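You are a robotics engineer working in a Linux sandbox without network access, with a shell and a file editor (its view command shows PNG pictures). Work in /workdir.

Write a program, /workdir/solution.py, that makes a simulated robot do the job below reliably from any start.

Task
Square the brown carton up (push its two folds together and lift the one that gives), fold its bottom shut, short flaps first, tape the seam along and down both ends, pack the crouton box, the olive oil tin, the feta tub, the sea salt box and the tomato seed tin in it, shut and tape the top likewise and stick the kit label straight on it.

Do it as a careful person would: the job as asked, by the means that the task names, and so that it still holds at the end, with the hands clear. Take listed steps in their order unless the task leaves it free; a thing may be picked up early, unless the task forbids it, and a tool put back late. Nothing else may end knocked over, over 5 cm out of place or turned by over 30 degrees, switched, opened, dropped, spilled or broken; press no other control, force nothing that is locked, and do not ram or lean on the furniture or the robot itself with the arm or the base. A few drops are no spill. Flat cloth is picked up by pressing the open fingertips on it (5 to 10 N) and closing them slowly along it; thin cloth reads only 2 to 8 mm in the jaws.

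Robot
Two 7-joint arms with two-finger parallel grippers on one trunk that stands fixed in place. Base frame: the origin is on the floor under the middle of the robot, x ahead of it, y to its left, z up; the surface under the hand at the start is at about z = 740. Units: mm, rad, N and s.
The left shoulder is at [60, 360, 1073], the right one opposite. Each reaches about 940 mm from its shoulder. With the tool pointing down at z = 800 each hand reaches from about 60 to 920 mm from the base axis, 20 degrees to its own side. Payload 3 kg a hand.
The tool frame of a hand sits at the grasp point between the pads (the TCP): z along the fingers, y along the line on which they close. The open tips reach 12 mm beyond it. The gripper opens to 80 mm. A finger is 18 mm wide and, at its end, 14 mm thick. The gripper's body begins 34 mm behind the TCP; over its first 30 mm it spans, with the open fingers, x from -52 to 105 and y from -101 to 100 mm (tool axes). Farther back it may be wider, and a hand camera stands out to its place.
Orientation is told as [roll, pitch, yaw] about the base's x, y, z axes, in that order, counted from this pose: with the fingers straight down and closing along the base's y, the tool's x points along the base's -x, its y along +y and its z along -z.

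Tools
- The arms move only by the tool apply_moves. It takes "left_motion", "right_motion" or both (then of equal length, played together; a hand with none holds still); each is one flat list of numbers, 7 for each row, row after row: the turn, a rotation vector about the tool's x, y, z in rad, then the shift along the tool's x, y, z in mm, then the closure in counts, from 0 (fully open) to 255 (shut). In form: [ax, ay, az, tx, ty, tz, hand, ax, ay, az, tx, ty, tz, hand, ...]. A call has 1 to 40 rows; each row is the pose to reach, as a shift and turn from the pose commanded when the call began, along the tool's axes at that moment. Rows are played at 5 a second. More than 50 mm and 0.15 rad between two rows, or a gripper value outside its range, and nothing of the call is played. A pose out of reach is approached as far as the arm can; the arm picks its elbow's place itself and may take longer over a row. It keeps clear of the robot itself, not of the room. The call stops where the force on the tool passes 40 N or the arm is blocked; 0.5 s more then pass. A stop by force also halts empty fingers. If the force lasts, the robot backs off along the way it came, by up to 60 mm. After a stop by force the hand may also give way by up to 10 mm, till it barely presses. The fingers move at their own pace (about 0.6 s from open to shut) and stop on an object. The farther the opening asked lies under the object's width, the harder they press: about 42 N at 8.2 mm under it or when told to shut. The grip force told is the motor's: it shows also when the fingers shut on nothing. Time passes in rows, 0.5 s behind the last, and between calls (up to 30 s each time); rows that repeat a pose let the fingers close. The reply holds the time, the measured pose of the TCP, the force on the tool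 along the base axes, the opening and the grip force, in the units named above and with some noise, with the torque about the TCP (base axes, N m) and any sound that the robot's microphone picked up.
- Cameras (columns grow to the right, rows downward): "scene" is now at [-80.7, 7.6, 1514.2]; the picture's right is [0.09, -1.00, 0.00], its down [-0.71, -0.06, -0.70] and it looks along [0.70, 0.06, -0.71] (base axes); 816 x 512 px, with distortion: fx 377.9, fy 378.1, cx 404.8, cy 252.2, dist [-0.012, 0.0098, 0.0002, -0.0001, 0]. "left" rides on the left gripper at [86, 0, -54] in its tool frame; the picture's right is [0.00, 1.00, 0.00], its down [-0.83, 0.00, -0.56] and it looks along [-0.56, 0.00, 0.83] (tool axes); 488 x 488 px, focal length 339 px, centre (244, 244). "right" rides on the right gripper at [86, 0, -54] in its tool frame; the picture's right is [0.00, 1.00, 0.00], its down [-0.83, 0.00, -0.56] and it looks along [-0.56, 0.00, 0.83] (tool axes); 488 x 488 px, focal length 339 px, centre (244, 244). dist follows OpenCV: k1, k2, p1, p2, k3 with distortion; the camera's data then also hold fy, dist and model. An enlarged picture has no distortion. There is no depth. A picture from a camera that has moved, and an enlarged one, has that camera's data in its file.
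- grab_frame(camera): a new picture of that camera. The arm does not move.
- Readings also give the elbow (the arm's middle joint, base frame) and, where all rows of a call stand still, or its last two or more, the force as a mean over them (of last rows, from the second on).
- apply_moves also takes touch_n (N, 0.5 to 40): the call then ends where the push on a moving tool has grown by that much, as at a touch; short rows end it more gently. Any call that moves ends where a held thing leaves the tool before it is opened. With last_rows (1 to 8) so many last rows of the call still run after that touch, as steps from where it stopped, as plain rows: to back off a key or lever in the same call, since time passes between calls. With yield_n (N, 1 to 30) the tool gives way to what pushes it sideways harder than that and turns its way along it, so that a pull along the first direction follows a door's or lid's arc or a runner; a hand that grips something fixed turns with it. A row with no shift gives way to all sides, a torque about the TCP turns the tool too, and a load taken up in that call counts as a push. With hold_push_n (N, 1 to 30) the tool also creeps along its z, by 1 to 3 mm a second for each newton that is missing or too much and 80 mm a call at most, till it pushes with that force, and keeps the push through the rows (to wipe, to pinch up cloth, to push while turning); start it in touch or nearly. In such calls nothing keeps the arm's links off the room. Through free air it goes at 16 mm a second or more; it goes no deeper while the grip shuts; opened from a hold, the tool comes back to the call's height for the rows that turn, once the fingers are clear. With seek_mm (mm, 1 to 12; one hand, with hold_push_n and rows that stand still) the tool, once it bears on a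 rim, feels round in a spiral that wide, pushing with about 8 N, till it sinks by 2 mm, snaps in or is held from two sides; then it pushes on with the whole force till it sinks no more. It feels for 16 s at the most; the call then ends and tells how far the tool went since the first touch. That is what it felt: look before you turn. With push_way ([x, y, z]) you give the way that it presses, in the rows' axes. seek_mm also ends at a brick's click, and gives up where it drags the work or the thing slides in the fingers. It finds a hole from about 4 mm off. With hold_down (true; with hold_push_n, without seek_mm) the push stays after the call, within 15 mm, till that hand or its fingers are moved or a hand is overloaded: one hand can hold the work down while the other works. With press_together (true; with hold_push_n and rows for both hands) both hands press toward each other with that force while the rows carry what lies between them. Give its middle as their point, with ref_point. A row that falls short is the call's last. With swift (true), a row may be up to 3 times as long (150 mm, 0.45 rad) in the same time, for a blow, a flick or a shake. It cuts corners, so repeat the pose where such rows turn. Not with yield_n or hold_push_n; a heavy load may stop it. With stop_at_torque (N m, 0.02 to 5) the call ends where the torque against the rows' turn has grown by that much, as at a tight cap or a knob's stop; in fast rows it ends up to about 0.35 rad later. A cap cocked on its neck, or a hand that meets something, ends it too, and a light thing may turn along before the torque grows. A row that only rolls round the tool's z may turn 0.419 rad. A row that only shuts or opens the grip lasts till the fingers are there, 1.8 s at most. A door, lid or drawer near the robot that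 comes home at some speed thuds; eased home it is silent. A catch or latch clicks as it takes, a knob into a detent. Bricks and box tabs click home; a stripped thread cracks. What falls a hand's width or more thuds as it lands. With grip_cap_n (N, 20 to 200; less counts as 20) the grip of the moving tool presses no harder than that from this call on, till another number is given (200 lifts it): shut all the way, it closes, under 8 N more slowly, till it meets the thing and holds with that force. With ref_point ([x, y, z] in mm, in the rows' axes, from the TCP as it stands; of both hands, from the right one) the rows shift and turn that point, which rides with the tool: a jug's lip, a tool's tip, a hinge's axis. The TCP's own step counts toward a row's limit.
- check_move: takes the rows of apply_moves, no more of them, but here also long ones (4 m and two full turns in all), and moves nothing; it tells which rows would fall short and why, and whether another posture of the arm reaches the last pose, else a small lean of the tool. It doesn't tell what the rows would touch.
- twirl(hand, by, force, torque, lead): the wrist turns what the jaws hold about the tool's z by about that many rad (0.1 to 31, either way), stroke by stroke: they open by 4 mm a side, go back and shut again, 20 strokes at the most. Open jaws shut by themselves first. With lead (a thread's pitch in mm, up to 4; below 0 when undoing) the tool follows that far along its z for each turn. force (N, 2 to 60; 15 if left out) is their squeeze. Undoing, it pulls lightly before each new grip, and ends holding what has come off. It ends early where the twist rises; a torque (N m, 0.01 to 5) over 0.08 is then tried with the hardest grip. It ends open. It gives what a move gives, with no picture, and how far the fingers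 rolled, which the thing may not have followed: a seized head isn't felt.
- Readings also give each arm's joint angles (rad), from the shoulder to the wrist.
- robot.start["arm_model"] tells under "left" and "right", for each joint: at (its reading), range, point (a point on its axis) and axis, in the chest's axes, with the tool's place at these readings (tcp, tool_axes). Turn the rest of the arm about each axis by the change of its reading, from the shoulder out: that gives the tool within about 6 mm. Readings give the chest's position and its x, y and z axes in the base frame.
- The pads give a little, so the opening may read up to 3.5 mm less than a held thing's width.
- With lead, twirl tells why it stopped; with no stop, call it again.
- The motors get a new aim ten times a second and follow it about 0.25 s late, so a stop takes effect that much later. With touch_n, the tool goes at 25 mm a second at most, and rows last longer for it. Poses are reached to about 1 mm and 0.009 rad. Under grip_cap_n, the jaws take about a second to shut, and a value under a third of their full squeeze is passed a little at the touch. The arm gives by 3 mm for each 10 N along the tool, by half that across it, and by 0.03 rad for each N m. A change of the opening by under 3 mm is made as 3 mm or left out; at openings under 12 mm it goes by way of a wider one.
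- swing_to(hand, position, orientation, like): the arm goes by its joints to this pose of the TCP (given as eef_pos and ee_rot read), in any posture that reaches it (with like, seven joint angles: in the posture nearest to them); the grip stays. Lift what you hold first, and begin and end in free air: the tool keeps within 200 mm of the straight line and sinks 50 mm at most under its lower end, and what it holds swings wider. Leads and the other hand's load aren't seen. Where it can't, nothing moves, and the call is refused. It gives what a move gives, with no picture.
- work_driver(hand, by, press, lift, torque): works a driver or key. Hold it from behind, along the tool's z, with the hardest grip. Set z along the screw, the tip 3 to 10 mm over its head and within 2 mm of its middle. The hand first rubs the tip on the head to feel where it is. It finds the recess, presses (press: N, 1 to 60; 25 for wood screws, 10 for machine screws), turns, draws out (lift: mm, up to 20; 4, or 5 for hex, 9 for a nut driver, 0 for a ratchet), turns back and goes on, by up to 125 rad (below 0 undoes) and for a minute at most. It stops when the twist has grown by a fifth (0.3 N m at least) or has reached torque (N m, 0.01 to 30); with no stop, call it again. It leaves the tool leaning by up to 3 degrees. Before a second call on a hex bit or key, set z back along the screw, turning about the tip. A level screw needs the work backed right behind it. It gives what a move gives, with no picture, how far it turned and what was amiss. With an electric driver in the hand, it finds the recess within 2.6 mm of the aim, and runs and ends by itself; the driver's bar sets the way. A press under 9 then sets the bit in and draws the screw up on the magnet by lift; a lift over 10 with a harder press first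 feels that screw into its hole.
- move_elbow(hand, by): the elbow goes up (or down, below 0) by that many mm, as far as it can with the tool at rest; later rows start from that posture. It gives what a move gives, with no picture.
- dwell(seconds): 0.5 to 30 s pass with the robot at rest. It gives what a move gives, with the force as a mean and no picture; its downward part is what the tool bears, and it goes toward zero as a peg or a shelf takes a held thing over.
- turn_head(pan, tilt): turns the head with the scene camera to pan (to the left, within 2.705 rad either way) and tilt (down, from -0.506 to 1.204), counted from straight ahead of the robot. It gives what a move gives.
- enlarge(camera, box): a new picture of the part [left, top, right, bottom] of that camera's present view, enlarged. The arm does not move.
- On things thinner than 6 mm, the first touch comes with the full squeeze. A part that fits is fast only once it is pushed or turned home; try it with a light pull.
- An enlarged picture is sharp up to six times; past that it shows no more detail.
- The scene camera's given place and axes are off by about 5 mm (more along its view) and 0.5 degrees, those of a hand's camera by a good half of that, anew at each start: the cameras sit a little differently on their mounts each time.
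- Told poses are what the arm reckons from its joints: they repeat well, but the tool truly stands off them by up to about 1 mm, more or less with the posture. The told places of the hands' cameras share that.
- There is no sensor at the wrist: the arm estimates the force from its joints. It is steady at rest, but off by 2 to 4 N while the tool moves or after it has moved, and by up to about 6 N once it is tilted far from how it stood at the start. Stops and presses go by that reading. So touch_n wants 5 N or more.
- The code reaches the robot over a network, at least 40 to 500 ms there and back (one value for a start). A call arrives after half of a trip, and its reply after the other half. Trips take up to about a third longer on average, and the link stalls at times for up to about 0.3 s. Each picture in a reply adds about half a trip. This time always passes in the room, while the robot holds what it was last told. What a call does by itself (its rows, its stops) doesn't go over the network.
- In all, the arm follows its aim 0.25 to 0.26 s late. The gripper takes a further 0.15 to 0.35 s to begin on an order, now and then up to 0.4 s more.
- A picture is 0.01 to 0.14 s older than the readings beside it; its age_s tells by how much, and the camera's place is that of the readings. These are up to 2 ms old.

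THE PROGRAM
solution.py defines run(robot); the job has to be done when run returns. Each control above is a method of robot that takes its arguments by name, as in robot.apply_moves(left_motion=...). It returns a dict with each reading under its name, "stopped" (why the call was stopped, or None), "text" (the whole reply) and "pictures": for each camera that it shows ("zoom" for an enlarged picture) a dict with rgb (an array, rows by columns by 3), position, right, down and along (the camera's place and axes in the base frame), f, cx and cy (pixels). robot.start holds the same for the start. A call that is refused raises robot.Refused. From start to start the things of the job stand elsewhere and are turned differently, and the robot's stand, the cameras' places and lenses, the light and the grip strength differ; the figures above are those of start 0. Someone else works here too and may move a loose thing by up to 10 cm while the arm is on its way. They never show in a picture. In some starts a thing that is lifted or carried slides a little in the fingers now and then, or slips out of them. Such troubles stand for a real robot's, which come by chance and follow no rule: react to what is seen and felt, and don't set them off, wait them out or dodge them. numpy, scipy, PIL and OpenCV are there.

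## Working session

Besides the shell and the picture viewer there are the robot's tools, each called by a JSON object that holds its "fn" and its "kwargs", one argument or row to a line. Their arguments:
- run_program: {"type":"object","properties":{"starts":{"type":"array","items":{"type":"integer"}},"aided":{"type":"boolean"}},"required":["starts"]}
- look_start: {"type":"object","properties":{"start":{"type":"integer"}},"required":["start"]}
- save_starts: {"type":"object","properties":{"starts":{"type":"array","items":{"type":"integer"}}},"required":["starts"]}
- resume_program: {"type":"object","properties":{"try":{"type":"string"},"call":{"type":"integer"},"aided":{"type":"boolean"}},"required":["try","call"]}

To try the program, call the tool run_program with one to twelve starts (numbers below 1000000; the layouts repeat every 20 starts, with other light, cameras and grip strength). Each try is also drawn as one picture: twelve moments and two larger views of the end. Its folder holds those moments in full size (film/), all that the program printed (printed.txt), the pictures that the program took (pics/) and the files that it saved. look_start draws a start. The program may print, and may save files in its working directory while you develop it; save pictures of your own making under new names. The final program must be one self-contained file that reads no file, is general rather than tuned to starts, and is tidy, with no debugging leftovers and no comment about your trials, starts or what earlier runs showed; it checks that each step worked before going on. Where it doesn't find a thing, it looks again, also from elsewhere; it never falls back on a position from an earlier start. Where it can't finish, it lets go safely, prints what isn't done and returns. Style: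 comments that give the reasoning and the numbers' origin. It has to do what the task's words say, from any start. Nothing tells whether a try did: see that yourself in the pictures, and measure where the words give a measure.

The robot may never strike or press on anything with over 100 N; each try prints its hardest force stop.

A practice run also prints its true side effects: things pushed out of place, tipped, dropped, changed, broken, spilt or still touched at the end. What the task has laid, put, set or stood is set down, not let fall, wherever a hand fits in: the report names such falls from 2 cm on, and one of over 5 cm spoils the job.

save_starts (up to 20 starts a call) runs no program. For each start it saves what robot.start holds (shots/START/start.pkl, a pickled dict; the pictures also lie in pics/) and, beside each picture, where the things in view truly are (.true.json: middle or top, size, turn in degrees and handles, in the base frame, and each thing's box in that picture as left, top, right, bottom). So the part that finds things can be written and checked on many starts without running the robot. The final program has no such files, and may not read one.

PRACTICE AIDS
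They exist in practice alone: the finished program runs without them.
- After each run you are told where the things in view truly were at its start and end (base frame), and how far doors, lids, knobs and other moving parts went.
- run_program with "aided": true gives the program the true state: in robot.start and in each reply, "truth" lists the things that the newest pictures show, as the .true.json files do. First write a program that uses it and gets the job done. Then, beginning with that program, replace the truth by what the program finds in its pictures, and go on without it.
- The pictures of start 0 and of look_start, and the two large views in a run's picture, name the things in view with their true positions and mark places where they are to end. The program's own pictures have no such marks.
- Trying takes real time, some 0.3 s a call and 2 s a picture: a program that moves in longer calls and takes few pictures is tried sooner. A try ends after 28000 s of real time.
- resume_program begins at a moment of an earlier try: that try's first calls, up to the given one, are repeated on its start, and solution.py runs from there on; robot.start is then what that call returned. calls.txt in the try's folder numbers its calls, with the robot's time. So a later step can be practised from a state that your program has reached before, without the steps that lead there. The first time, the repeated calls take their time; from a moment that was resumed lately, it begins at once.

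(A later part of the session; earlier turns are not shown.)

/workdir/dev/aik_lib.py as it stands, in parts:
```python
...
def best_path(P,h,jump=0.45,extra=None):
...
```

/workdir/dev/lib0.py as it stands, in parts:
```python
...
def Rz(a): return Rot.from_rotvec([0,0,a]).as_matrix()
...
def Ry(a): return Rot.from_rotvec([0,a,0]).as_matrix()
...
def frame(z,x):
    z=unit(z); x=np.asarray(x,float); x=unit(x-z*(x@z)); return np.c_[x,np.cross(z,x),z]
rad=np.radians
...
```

```bash
cd /workdir; cat dev/e13.py; echo ----; cat dev/e14.py
```

```text
def tip(c,R,r=4):
    "TCP that puts the centre of the inner tip corner at c"
    return np.array(c,float)-R@np.array([-(9-r),0,12-r])
def run(robot):
    b=B(robot)
    X=419
    C=[X,-80,850]
    def hand(side,phi,y,z,up):
        zz=np.array([0,-side*np.sin(phi),-np.cos(phi)])
        R=frame(zz,[0,side,0])
        inw=np.array([0,-side*np.cos(phi),np.sin(phi)])
        return np.array([X,y,z])-zz*(12-up)-inw*9,R,255
    L=lambda y,z,phi=10:hand(1,rad(phi),y,z,2); Rt=lambda y,z,phi=-12:hand(-1,rad(phi),y,z,9)
    yl,yr=125,-285
    b.go(left=L(yl+12,850),right=Rt(yr-12,850))
    b.go(left=L(yl+8,756),right=Rt(yr-8,761))
    b.go(left=L(yl+8,746),right=Rt(yr-8,751),step=3,hold=1)
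    b.go(left=L(yl-2,746),right=Rt(yr+2,751),step=3,hold=1)
    def state(th,tau=None,By=-115):
        tau=max(0,min(th-55,np.interp(th,[55,90,120,135],[16,35,45,45]))) if tau is None else tau
        t,u=rad(th),rad(tau); Bz=745
        sq=np.interp(th,[2,8,14,25,60,90],[2,4,3,0,-2,-3])
        A=np.array([By+240*np.cos(u),Bz+1+240*np.sin(u)]); Cc=np.array([By-170*np.cos(t-u),Bz+170*np.sin(t-u)])
        d=unit(A-Cc); A=A-d*sq; Cc=Cc+d*sq
        lp=np.interp(th-tau,[55,80,90],[10,35,55]); rp=np.interp(th,[0,50,90,135],[-12,-20,0,50])
        return L(A[0],A[1],lp),Rt(Cc[0],Cc[1],rp)
    def pl(S,name=None):
        S+=S[-1:]*2
        b.play({'left':[s[0] for s in S],'right':[s[1] for s in S]})
        if name: snap(b,name,C,360,226)
    pl([state(t) for t in np.r_[np.linspace(2,30,12),np.linspace(34,126,24)]],'126')
    def grip(c,Rb,gap,lean=(55,50)):
        out=[]
        for side,ph in zip((1,-1),lean):
            ph=rad(ph); R=frame([0,-side*np.sin(ph),-np.cos(ph)],[0,side*np.cos(ph),-np.sin(ph)])
            p=tip([0,side*(88.5+4+gap),side*8],R)
            out.append((np.array(c)+Rb@p,Rb@R,255))
        return out
    c=np.array([X,-30,915.]); I=np.eye(3)
    print(b.cmd['left'][0],b.cmd['right'][0],[g[0] for g in grip(c,I,8)])
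    pl([grip(c,I,8)]); b.show()
    for gap in (2,0,-2,-4): pl([grip(c,I,gap)]); b.show(f'gap{gap}')
    G=-4
    pl([grip(c+[0,-50*k,90*k],I,G,(55+15*k,50+30*k)) for k in np.linspace(0,1,8)],'lift')
    c2=c+[0,-50,90]; ln=(70,80)
    pl([grip(c2,Ry(rad(a)),G,ln) for a in np.linspace(0,90,16)],'turned')
    Rb=Rz(rad(20))@Ry(rad(90))
    pl([grip(c2+[0,0,-100*k],Rz(rad(20*k))@Ry(rad(90)),G,ln) for k in np.linspace(0,1,6)]+[grip([X,-80,z],Rb,G,ln) for z in (892,885,882,880,878,877)],'down')
    pl([grip([X,-80,877],Rb,g,ln) for g in np.linspace(0,85,15)],'rel')
    pl([grip([X,-80,1100],Rb,160,ln)],'up')
----
def run(robot):
    b=B(robot); Z=np.array([0,0,1.])
    C=[419,-80,900]
    def pl(S,name=None,hold=2):
        S=S+S[-1:]*hold
        b.play({'left':[s[0] for s in S],'right':[s[1] for s in S]})
        if name: snap(b,name,C,360,226)
    pL=np.array([466,34,991.]); pR=np.array([372,-191,991.]); R=Rz(rad(-10))@R0
    b.go(left=(pL+[0,60,90],R,0),right=(pR+[0,-60,90],R,0))
    b.go(left=(pL+[0,0,50],R,100),right=(pR+[0,0,50],R,100))
    b.go(left=(pL,),right=(pR,),step=20,hold=1)
    b.go(left=(None,None,255),right=(None,None,255),hold=3); snap(b,'grip',C,360,226)
    def two(psi,z,g,sk=0):
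        Q=Rz(rad(psi)); u=Rz(rad(psi+sk))@[0,121.75,0]; c=np.array([419,-80,z])
        return (c+u,Q@R0,g),(c-u,Q@R0,g)
    pl([two(-10,1000,255,-13)]+[two(-10+40*k,1000,255,-13*(1-k)) for k in np.linspace(0,1,10)]+[two(30,995,255),two(30,991,255)],'sq')
    pl([two(30,991,120)]*3+[two(30,1045,120)],'open')
    Q=Rz(rad(30)); O=np.array([419,-80,876+46.5])
    def push(a,r=60,gap=0,lam=45):
        out=[]; a=rad(a); la=rad(lam)
        for s in (1,-1):
            d=np.array([0,-s*np.sin(a),np.cos(a)]); n=np.array([0,s*np.cos(a),np.sin(a)])
            z=np.array([0,-s*np.sin(la),-np.cos(la)]); R=frame(z,[-1,0,0])
            sup=-(z@n)*12+abs(R[:,1]@n)*12
            p=np.array([26,s*120,0])+d*r+n*(3.5+sup+gap)
            out.append((O+Q@p,Q@R,255))
        return out
    l,r=push(0,gap=30); pl([((l[0]+70*Z,)+l[1:],(r[0]+70*Z,)+r[1:]),(l,r)],'pre')
    pl([push(0,gap=10)]+[push(a) for a in np.arange(0,31,5)],'30')
    pl([push(a) for a in np.arange(35,61,5)],'60')
    pl([push(a) for a in np.arange(65,91,5)],'90')
    pl([push(a) for a in np.arange(85,9,-5)],'back')
    b.last=robot.dwell(seconds=10); snap(b,'wait',C,360,226)
```

View /workdir/runs/049_start4/s01_end.png

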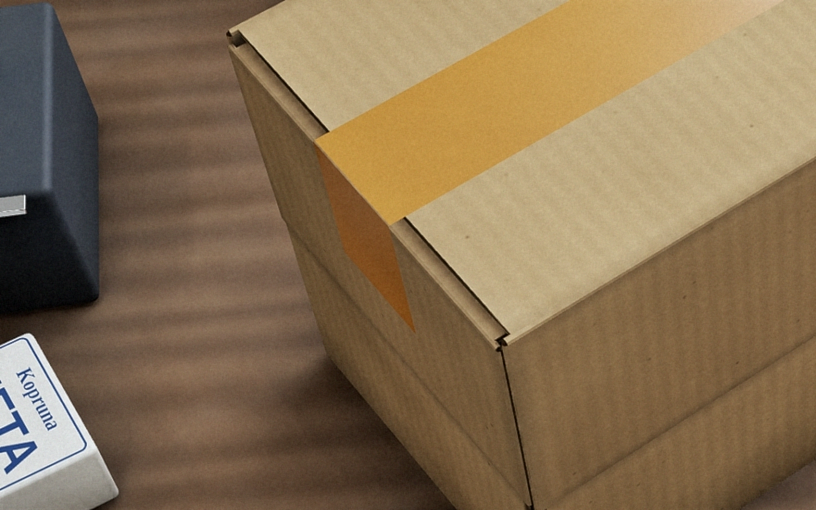

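```bash
cd /workdir
cat > dev/flip.py <<'E'
def flipgrip(c,psi,roll,tau,gap,g=0):
    """tau>0: wrist on the camera's far side (camera up when roll=180)"""
    Q=Rz(rad(psi))@Ry(rad(roll)); out=[]; t=rad(tau)
    for s in (1,-1):
        R=frame([0,-s*np.cos(t),np.sin(t)],[0,-s*np.sin(t),-np.cos(t)])
        side=np.sign(tau)
        cen=np.array([0,s*(123.5+4.5+gap),-4.5*(side+t)*1.0])
        p=cen-R@[side*4.5,0,7.5]
        out.append((np.array(c)+Q@p,Q@R,g))
    return out
def flippath(c0,c1,psi0,psi1,gap=-3):
    S=[]
    for z in np.linspace(0,1,5): S.append(flipgrip([*c0,850+110*z],psi0,0,-45+10*z,gap))
    for u in np.linspace(0,1,25)[1:]:
        c=np.array(c0)+(np.array(c1)-c0)*u
        S.append(flipgrip([*c,960],psi0+(psi1-psi0)*u,180*u,np.interp(u,[0,.5,1],[-35,0,30]),gap))
    for z in (930,900,870,845,832,826,823,821,819): S.append(flipgrip([*c1,z],psi1,180,30,gap))
    return S
E
cat > /tmp/g6.py <<'E'
for f in ('lib0','aik_lib','plan','fold','tape','flip'): exec(open(f'dev/{f}.py').read())
l,r=flipgrip([0,0,0],0,0,-45,0); print(np.round(l[0],1),np.round(l[1],2)); l,r=flipgrip([0,0,0],0,90,0,0); print(np.round(l[0],1),np.round(l[1],2));l,r=flipgrip([0,0,0],0,180,30,0); print(np.round(l[0],1),np.round(l[1],2))
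for c,p0,p1 in (((470,-53),29,29),((470,-53),29,10),((480,0),30,10),((480,0),15,15),((560,0),30,10),((560,0),30,30),((620,0),30,10)):
    S=flippath(c,c,p0,p1); o=[]
    for i,h in enumerate(('left','right')):
        m,Q=best_path([s[i][:2] for s in S],h); o+=['%.2f'%m]+([np.round(Q[j],1) for j in (0,16,-1)] if m>0 else [])
    print(c,p0,p1,*o)
E
python /tmp/g6.py
```

```text
[  0.  136.5  10.2] [[ 0.    1.    0.  ]
 [ 0.71  0.   -0.71]
 [-0.71  0.   -0.71]]
[  0.  135.5   0. ] [[-1.  0.  0.]
 [ 0.  0. -1.]
 [-0. -1.  0.]]
[ -0.  136.7   6.7] [[-0.   -1.    0.  ]
 [-0.5   0.   -0.87]
 [ 0.87 -0.   -0.5 ]]
(470, -53) 29 29 0.01 [ 1.4  0.2 -0.6  2.6  2.4  0.5 -2.6] [ 1.9 -1.4 -1.8  2.7  2.5  0.5 -2.5] [ 1.4  0.3 -0.7  2.7  2.6  0.9  0.3] 0.46 [ 1.   0.6 -0.9  2.1  1.2  1.4 -2.7] [-0.1  0.6  0.   1.9  1.1  1.9 -1. ] [-0.4  0.7  0.5  2.1  0.7  1.1  0.6]
(470, -53) 29 10 0.41 [-1.6 -0.2  2.3  2.6  2.4  0.5 -2.6] [-1.2  1.3  1.5  2.6  2.1  0.3 -2. ] [-0.8  0.9  1.2  2.4  1.9  0.2 -0. ] 0.46 [ 1.   0.6 -0.9  2.1  1.2  1.4 -2.7] [ 0.2  0.5 -0.2  2.1  1.3  1.9 -1.1] [-1.1  0.9  1.1  2.4  0.5  0.6  0.9]
(480, 0) 30 10 0.31 [-0.6  0.2  1.2  2.6  2.4  0.3 -3. ] [-1.4  1.1  1.5  2.7  1.8  0.5 -1.6] [-1.1  1.1  1.3  2.5  1.4  0.   0.2] 0.46 [-2.  -0.8  2.1  2.   1.4  1.5 -2.6] [-2.1 -0.9  2.1  2.1  1.8  2.3 -1. ] [-1.8 -1.   2.   2.3  1.9  1.8  0.5]
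(480, 0) 15 15 0.33 [-0.9  0.7  1.4  2.5  1.8 -0.  -2.9] [-1.4  1.3  1.5  2.7  1.4  0.3 -1.4] [-1.   1.   1.2  2.5  1.9  0.1 -0.2] 0.46 [ 1.2  0.6 -1.   2.3  1.4  1.3 -2.6] [-0.6  0.5  0.7  2.2  1.2  1.4 -1. ] [-0.9  1.   1.1  2.3  0.3  0.6  1.1]
(560, 0) 30 10 0.46 [-0.5  0.4  1.   2.4  2.2  0.2 -2.9] [-1.1  0.7  1.3  2.5  1.8  0.9 -1.4] [-0.8  0.9  1.1  2.3  1.3  0.3  0.5] 0.46 [ 0.2  0.6  0.   1.7  0.8  1.2 -2.4] [-0.2  0.7  0.2  1.8  1.2  1.7 -0.9] [-0.7  0.9  1.   2.1  0.5  0.6  1. ]
(560, 0) 30 30 0.31 [-0.5  0.4  1.   2.4  2.2  0.2 -2.9] [-1.3  1.2  1.4  2.6  2.1  0.4 -2. ] [-0.6  0.6  0.9  2.4  2.3  0.5 -0.1] 0.46 [ 0.2  0.6  0.   1.7  0.8  1.2 -2.4] [-0.1  0.8  0.2  1.5  1.1  1.8 -0.8] [ 0.2  0.8 -0.1  1.6  1.   1.4  0.6]
(620, 0) 30 10 0.46 [-0.3  0.5  0.8  2.3  2.   0.2 -2.6] [-1.   0.8  1.2  2.3  1.7  0.8 -1.3] [ 1.3  1.1 -1.1  2.2  2.2  1.7  0.8] 0.46 [ 0.2  0.8  0.   1.5  0.8  1.3 -2.3] [ 0.1  0.8 -0.   1.5  1.4  1.8 -0.8] [ 0.4  0.8 -0.3  1.8  1.4  1.3  0.6]
```

```bash
cd /workdir; wc -l dev/*.py
```

```text
   72 dev/aik.py
   65 dev/aik_lib.py
   33 dev/e1.py
   28 dev/e10.py
   37 dev/e11.py
   58 dev/e12.py
   50 dev/e13.py
   33 dev/e14.py
   32 dev/e15.py
   25 dev/e16.py
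   35 dev/e17.py
   34 dev/e18.py
    3 dev/e19.py
   31 dev/e2.py
    7 dev/e20.py
   15 dev/e21.py
   18 dev/e22.py
   10 dev/e23.py
   20 dev/e24.py
   18 dev/e25.py
   21 dev/e26.py
   24 dev/e27.py
   10 dev/e28.py
   27 dev/e3.py
   33 dev/e4.py
   34 dev/e5.py
   39 dev/e6.py
   33 dev/e7.py
   32 dev/e8.py
   32 dev/e9.py
   18 dev/flip.py
   62 dev/fold.py
   49 dev/kin.py
  126 dev/lib0.py
   17 dev/mont.py
   63 dev/plan.py
   18 dev/tape.py
   33 dev/vt.py
 1295 total
```

```bash
cd /workdir; cat dev/lib0.py dev/aik_lib.py dev/plan.py
```

```text
import numpy as np, cv2, json, pickle
from scipy.spatial.transform import Rotation as Rot, Slerp
R0=np.diag([-1.,1,-1])
def rpy2R(r): return Rot.from_euler('xyz',r).as_matrix()@R0
def R2rpy(R): return Rot.from_matrix(R@R0).as_euler('xyz')
def Rz(a): return Rot.from_rotvec([0,0,a]).as_matrix()
def Rx(a): return Rot.from_rotvec([a,0,0]).as_matrix()
def Ry(a): return Rot.from_rotvec([0,a,0]).as_matrix()
def unit(v): v=np.asarray(v,float); return v/np.linalg.norm(v)
def frame(z,x):
    z=unit(z); x=np.asarray(x,float); x=unit(x-z*(x@z)); return np.c_[x,np.cross(z,x),z]
rad=np.radians
class B:
    def __init__(s,robot):
        s.r=robot; s.last=robot.start; s.cmd={}; s.g={}
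        for h in ('left','right'):
            s.cmd[h]=s.pose(h); s.g[h]=0 if s.last[h+'_opening']>78 else 255
        s.n=0
    def pose(s,h): return np.array(s.last[h+'_eef_pos'],float), rpy2R(s.last[h+'_ee_rot'])
    def F(s,h): return np.array(s.last[h+'_ft_force'])
    def rows(s,h,poses):
        p0,Rc=s.cmd[h]; out=[]
        for p,R,g in poses:
            out+=list(Rot.from_matrix(Rc.T@R).as_rotvec())+list(Rc.T@(p-p0))+[g]
        return [float(v) for v in out]
    def dense(s,paths,step=48,astep=0.145):
        out={h:[] for h in paths}; prev={h:s.cmd[h] for h in paths}
        for i in range(len(next(iter(paths.values())))):
            n=1; rv={}
            for h,P in paths.items():
                rv[h]=Rot.from_matrix(prev[h][1].T@P[i][1]).as_rotvec()
                n=max(n,int(np.ceil(np.linalg.norm(P[i][0]-prev[h][0])/step)),int(np.ceil(np.linalg.norm(rv[h])/astep)))
            for h,P in paths.items():
                p0,Rc=prev[h]; p,R,g=P[i]
                out[h]+=[(p0+(p-p0)*k/n,Rc@Rot.from_rotvec(rv[h]*k/n).as_matrix(),g) for k in range(1,n+1)]; prev[h]=(p,R)
        return out
    def play(s,paths,**kw):
        paths=s.dense(paths,50,0.15)
        n=len(next(iter(paths.values())))
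        for i in range(0,n,40):
            a={h+'_motion':s.rows(h,P[i:i+40]) for h,P in paths.items()}
            s.last=s.r.apply_moves(**a,**kw)
            for h,P in paths.items():
                p,R,g=P[i:i+40][-1]; s.cmd[h]=(p,R); s.g[h]=g
            if s.last['stopped']:
                print('STOP',s.last['stopped'][:90])
                for h in paths: s.cmd[h]=s.pose(h)
                break
            bad=[h for h in paths if np.linalg.norm(s.pose(h)[0]-s.cmd[h][0])>15 or Rot.from_matrix(s.pose(h)[1].T@s.cmd[h][1]).magnitude()>0.1]
            if bad:
                print('SHORT',bad,[np.round(s.last[h+'_joint angles'],2).tolist() for h in bad],[l for l in s.last['text'].split('\n') if not l.startswith(('left_','right_','chest','head','time','truth','left j','right j'))][:4])
                raise SystemExit
        return s.last
    def go(s,step=45,astep=0.14,hold=0,left=None,right=None,**kw):
        T={h:t for h,t in (('left',left),('right',right)) if t is not None}
        n=1; TT={}
        for h,t in T.items():
            p=np.array(t[0],float) if t[0] is not None else s.cmd[h][0]
            R=t[1] if len(t)>1 and t[1] is not None else s.cmd[h][1]
            g=t[2] if len(t)>2 else s.g[h]
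            TT[h]=(p,R,g)
            rv=Rot.from_matrix(s.cmd[h][1].T@R).as_rotvec()
            n=max(n,int(np.ceil(np.linalg.norm(p-s.cmd[h][0])/step)),int(np.ceil(np.linalg.norm(rv)/astep)))
        paths={}
        for h,(p,R,g) in TT.items():
            p0,Rc=s.cmd[h]; rv=Rot.from_matrix(Rc.T@R).as_rotvec()
            paths[h]=[(p0+(p-p0)*k/n,Rc@Rot.from_rotvec(rv*k/n).as_matrix(),g) for k in range(1,n+1)]+[(p,R,g)]*hold
        return s.play(paths,**kw)
    def swing(s,h,p,R,like=None):
        kw={} if like is None else dict(like=[float(v) for v in like])
        s.last=s.r.swing_to(hand=h,position=[float(v) for v in p],orientation=[float(v) for v in R2rpy(R)],**kw)
        s.cmd[h]=s.pose(h)
    def show(s,tag=''):
        L=s.last
        print(tag,'t',L['time'],*[f"{h[0]}:{' '.join('%.0f'%v for v in L[h+'_eef_pos'])} F {' '.join('%.0f'%v for v in L[h+'_ft_force'])} o{L[h+'_opening']:.0f}" for h in ('left','right')])
    def pic(s,cam,name=None):
        r=s.r.grab_frame(camera=cam); p=r['pictures'][cam]
        if name: s.save(p,name)
        return p
    def zoom(s,cam,box,name=None):
        r=s.r.enlarge(camera=cam,box=[int(v) for v in box]); p=r['pictures']['zoom']
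        if name: s.save(p,name)
        return p
    def save(s,p,name):
        cv2.imwrite(name+'.png',p['rgb'][...,::-1]); pickle.dump(p,open(name+'.pkl','wb'))
def proj(c,P):
    d=np.asarray(P,float)-np.array(c['position'])
    z=d@np.array(c['along'])
    return np.stack([c['cx']+c['f']*(d@np.array(c['right']))/z,c['cy']+c['f']*(d@np.array(c['down']))/z],-1)
def boxat(c,P,w,h=None):
    u=proj(c,P); h=h or w; H,W=c['rgb'].shape[:2]
    x=np.clip(u[0]-w/2,0,W-w); y=np.clip(u[1]-h/2,0,H-h)
    return [x,y,x+w,y+h]
CAMP=np.array([86,0,-54.]); CAMZ=unit([-0.562,0,0.827])
def campose(eye,target,downhint):
    """tool pose with camera at eye looking at target"""
    z=unit(np.array(target,float)-eye); d=np.array(downhint,float); d=unit(d-z*(d@z)); r=np.cross(d,z)
    Ct=np.c_[[0,1,0],unit([-0.827,0,-0.562]),CAMZ]
    R=np.c_[r,d,z]@Ct.T
    return np.array(eye,float)-R@CAMP,R
def truth(r,name):
    T=r['truth']
    if isinstance(T,dict): T=T.get('things',T)
    for t in T:
        if t['name']==name: return t
def angles(b,tag=''):
    T=b.get('truth') or []
    if isinstance(T,dict): T=T.get('things',T)
    out=[]
    for t in T:
        if 'now' in t:
            if abs(t['now'])>0.5: out.append(''.join(w[0] for w in t['name'].split()[2:])+f"={t['now']:.0f}")
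        elif t['name']=='brown carton': out.append(f"C {' '.join('%.0f'%v for v in t['centre'])} y{t['yaw']:.0f} t{t['tilt']}")
    print('   ',tag,'; '.join(sorted(out)))
def snap(b,name,P,w=300,h=188,cam='scene'):
    if not hasattr(b,'sc'): b.sc=b.pic('scene')
    b.last_saved=b.last
    r=b.r.enlarge(camera='scene',box=[int(v) for v in boxat(b.sc,P,w,h)])
    b.n+=1; cv2.imwrite(f's{b.n:02d}_{name}.png',r['pictures']['zoom']['rgb'][...,::-1])
    b.show(name); angles(r)
def prep(b,h,P,lift=130,back=0):
    "swing to above the first pose of P in the posture that suits the whole path"
    p,R=P[0][:2]; pre=p+[0,0,lift]-R[:,2]*back
    m,Q=best_path([(pre,R),((pre+p)/2,R)]+[x[:2] for x in P],h)
    print('prep',h,'%.2f'%m)
    b.swing(h,pre,R,Q[0])
import numpy as np
from scipy.spatial.transform import Rotation as Rot
# zero configuration in the base frame axes, shoulder at origin
LIM=np.array([[-2.86,2.86],[-1.73,1.73],[-2.86,2.86],[0.1,3.04],[-2.86,2.86],[-0.58,3.12],[-3.65,2.08]])
def rz(a):
    c,s=np.cos(a),np.sin(a); o=np.zeros(np.shape(a)+(3,3)); o[...,0,0]=c;o[...,1,1]=c;o[...,0,1]=-s;o[...,1,0]=s;o[...,2,2]=1; return o
def ry(a):
    c,s=np.cos(a),np.sin(a); o=np.zeros(np.shape(a)+(3,3)); o[...,0,0]=c;o[...,2,2]=c;o[...,0,2]=s;o[...,2,0]=-s;o[...,1,1]=1; return o
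UP=np.array([82.5,0,316.]); FORE=np.array([-82.5,0,384.]); HAND=np.array([-88,0,207.1])
SH={'left':np.array([60,360,1073.]),'right':np.array([60,-360,1073.])}
S0=SH['right']; MIR={'left':np.diag([1.,-1,1]),'right':np.eye(3)}
def frames(q):
    q=np.asarray(q); R3=rz(q[...,0])@ry(q[...,1])@rz(q[...,2]); R4=R3@ry(q[...,3]); R5=R4@rz(q[...,4]); R6=R5@ry(q[...,5]); R7=R6@rz(q[...,6])
    return R3,R4,R5,R6,R7
def fk(q,h):
    R3,R4,R5,R6,R7=frames(q); M=MIR[h]
    return M@(S0+R3@UP+R4@FORE+R6@HAND),M@R7@M
def ik(p,R,h,q7):
    """all solutions for each q7: array (4,len(q7),7), nan where none"""
    M=MIR[h]; R6=M@R@M@rz(-q7); w=M@p-S0-R6@HAND; d2=(w*w).sum(-1)
    lu,lf=np.linalg.norm(UP),np.linalg.norm(FORE)
    with np.errstate(invalid='ignore'):
        q4=np.arccos((d2-lu*lu-lf*lf)/(2*lu*lf))+np.arctan2(UP[0],UP[2])-np.arctan2(FORE[0],FORE[2])
        u=FORE+np.einsum('nji,j->ni',ry(q4),UP); v=np.einsum('nji,nj->ni',R6,w); out=[]
        for sg in (1,-1):
            mx=sg*np.sqrt(u[:,0]**2-v[:,1]**2)
            q5=np.arctan2(0,u[:,0])-np.arctan2(v[:,1],mx)
            q6=np.arctan2(mx,u[:,2])-np.arctan2(v[:,0],v[:,2])
            R3=R6@ry(-q6)@rz(-q5)@ry(-q4)
            for s2 in (1,-1):
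                q2=s2*np.arccos(np.clip(R3[:,2,2],-1,1)); q1=np.arctan2(s2*R3[:,1,2],s2*R3[:,0,2]); q3=np.arctan2(s2*R3[:,2,1],-s2*R3[:,2,0])
                q=np.stack([q1,q2,q3,q4,q5,q6,q7],-1); mid=LIM.mean(1); out.append((q-mid+np.pi)%(2*np.pi)-np.pi+mid)
    return np.array(out)
def margin(q): return np.nan_to_num(np.minimum(q-LIM[:,0],LIM[:,1]-q).min(-1),nan=-9)
def spheres(q,h):
    R3,R4,R5,R6,R7=frames(q); S=S0; E=S+R3@UP; W=E+R4@FORE; o=[]
    sd=1
    for t in (120,190,250): o.append((S+R3@np.array([0,0,t]),62))
    for t in (-55,55): o.append((E+R3@np.array([0,t,0]),58))
    for t in (290,230): o.append((W+R5@np.array([0,0,-t]),60))
    for y,t,r in ((35,170,52),(80,120,42),(80,70,42),(40,0,54),(76,0,54)): o.append((W+R5@np.array([0,sd*y,-t]),r))
    o.append((W,50))
    for t in (-30,3,35,70): o.append((W+R6@np.array([-88,0,t]),48))
    return np.stack([a for a,r in o],-2)@MIR[h],np.array([r for a,r in o])
Q7=np.arange(-3.6,2.08,0.04)
def cands(p,R,h,extra=None):
    q=ik(p,R,h,Q7).reshape(-1,7); m=margin(q); k=m>0; q,m=q[k],m[k]
    if len(q):
        C,r=spheres(q,h)
        clr=np.minimum((C[...,2]-r-800).min(-1),(np.hypot(C[...,0]+110,C[...,1])-r-90).min(-1))
        clr=np.minimum(clr,(np.hypot(*(C[:,10:,:2]-SH[h][:2]).transpose(2,0,1))-r[10:]-70+np.maximum(0,C[:,10:,2]-1130)).min(-1))
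        if extra: clr=np.minimum(clr,extra(C,r))
        m=np.minimum(m,clr/100)
    return q,m
def best_path(P,h,jump=0.45,extra=None):
    q,m=cands(*P[0],h,extra); hist=[(q,None)]
    for p,R in P[1:]:
        q2,m2=cands(p,R,h,extra)
        if not len(q) or not len(q2): return -1,None
        D=np.abs(q2[:,None]-q[None]).max(-1); S=np.where(D<jump,m[None]-D*1e-3,-2); j=S.argmax(1)
        m=np.minimum(m2,S.max(1))+m2*1e-3; q=q2; hist.append((q,j))
    i=m.argmax(); Q=[]
    for q,j in hist[::-1]:
        Q.append(q[i]); i=j[i] if j is not None else 0
    return m.max(),np.array(Q[::-1])
HANDS=np.array([[0,0,-5,22],[0,40,-15,25],[0,-40,-15,25],[0,72,-70,45],[0,-72,-70,45],[0,0,-70,50],[89,0,-63,28]],float)
def balls(q,h,load=None):
    C,r=spheres(q,h); R3,R4,R5,R6,R7=frames(q); M=MIR[h]
    p=(S0+R3@UP+R4@FORE+R6@HAND)@M; R=M@R7@M
    S=HANDS if load is None else np.r_[HANDS,load]
    H=p[...,None,:]+np.einsum('...ij,kj->...ki',R,S[:,:3])
    return np.concatenate([C,H],-2),np.r_[r,S[:,3]]
def clearance(q,h,boxes,other,load=None):
    C,r=balls(q,h,load); x,y,z=C[...,0],C[...,1],C[...,2]
    d=np.minimum(z-r-800+np.where(np.arange(len(r))>=17,45,0),np.hypot(x+110,y)-r-90).min(-1)
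    far=slice(10,None)
    d=np.minimum(d,(np.hypot(x[...,far]-SH[h][0],y[...,far]-SH[h][1])-r[far]-75+np.maximum(0,z[...,far]-1130)).min(-1))
    d=np.minimum(d,(np.linalg.norm(C[...,17:,None,:]-C[...,None,:7,:],axis=-1)-r[17:,None]-r[None,:7]).min((-1,-2)))
    for c,Q,half in boxes:
        e=np.abs((C-c)@Q)-half
        d=np.minimum(d,(np.linalg.norm(np.maximum(e,0),axis=-1)+np.minimum(e.max(-1),0)-r).min(-1))
    Co,ro=other
    d=np.minimum(d,(np.linalg.norm(C[...,:,None,:]-Co,axis=-1)-r[:,None]-ro).min((-1,-2)))
    return d
def route(q0,q1,clear,need=30,seed=0):
    rng=np.random.default_rng(seed)
    c0,c1=clear(q0[None])[0],clear(q1[None])[0]
    def free(a,b):
        n=int(np.abs(b-a).max()/0.05)+2; Q=np.linspace(a,b,n)
        lim=np.minimum(need,np.minimum(c0-3+40*np.abs(Q-q0).max(1),c1-3+40*np.abs(Q-q1).max(1)))
        return (clear(Q)>=lim).all()
    if free(q0,q1): return [q0,q1]
    T=[([q0],[-1]),([q1],[-1])]
    for it in range(3000):
        A,Bt=T[it%2],T[1-it%2]
        s=np.clip(q0+(q1-q0)*rng.random()+rng.normal(0,0.9,7),LIM[:,0]+0.1,LIM[:,1]-0.1)
        i=np.linalg.norm(np.array(A[0])-s,axis=1).argmin(); a=A[0][i]; s=a+(s-a)*min(1,0.8/np.linalg.norm(s-a))
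        if not free(a,s): continue
        A[0].append(s); A[1].append(i)
        j=np.linalg.norm(np.array(Bt[0])-s,axis=1).argmin()
        if free(s,Bt[0][j]):
            def up(t,i):
                o=[]
                while i>=0: o.append(t[0][i]); i=t[1][i]
                return o
            P=up(A,len(A[0])-1)[::-1]+up(Bt,j)
            if it%2: P=P[::-1]
            out=[P[0]]; i=0
            while i<len(P)-1:
                i=next(j for j in range(len(P)-1,i,-1) if j==i+1 or free(P[i],P[j])); out.append(P[i])
            return out
def jq(b,h): return np.array(b.last[h+'_joint angles'])
def jmove(b,h,q1,boxes,load=None,end=None,oload=None):
    o='left' if h=='right' else 'right'; oth=balls(jq(b,o),o,oload)
    P=np.array(route(jq(b,h),q1,lambda Q:clearance(Q,h,boxes,oth,load)))
    S=np.r_[0,np.cumsum(np.abs(np.diff(P,axis=0)).max(1))]
    at=lambda s:np.array([np.interp(s,S,P[:,j]) for j in range(7)])
    s=0; t0=b.last['time']; log=[]
    while s<S[-1]-1e-6:
        nxt=S[S>s+1e-6][0]; step=(nxt-s)/np.ceil((nxt-s)/0.9)
        for f in (1,0.6,1.4,0.3,0):
            s1=min(nxt,s+step*(f or 0.5)); q=at(s1)
            p,R=end if (end and s1>S[-1]-1e-6) else fk(q,h)
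            if f==0: b.go(**{h:(p,R)}); log.append('rows'); break
            try: b.swing(h,p,R,q); log.append('%.1f:%.2f'%(s1,np.abs(jq(b,h)-q).max())); break
            except b.r.Refused as e: log.append('X%.1f'%s1)
        s=s1
    print('jmove',h,len(P),'t %.1f'%(b.last['time']-t0),*log)
```

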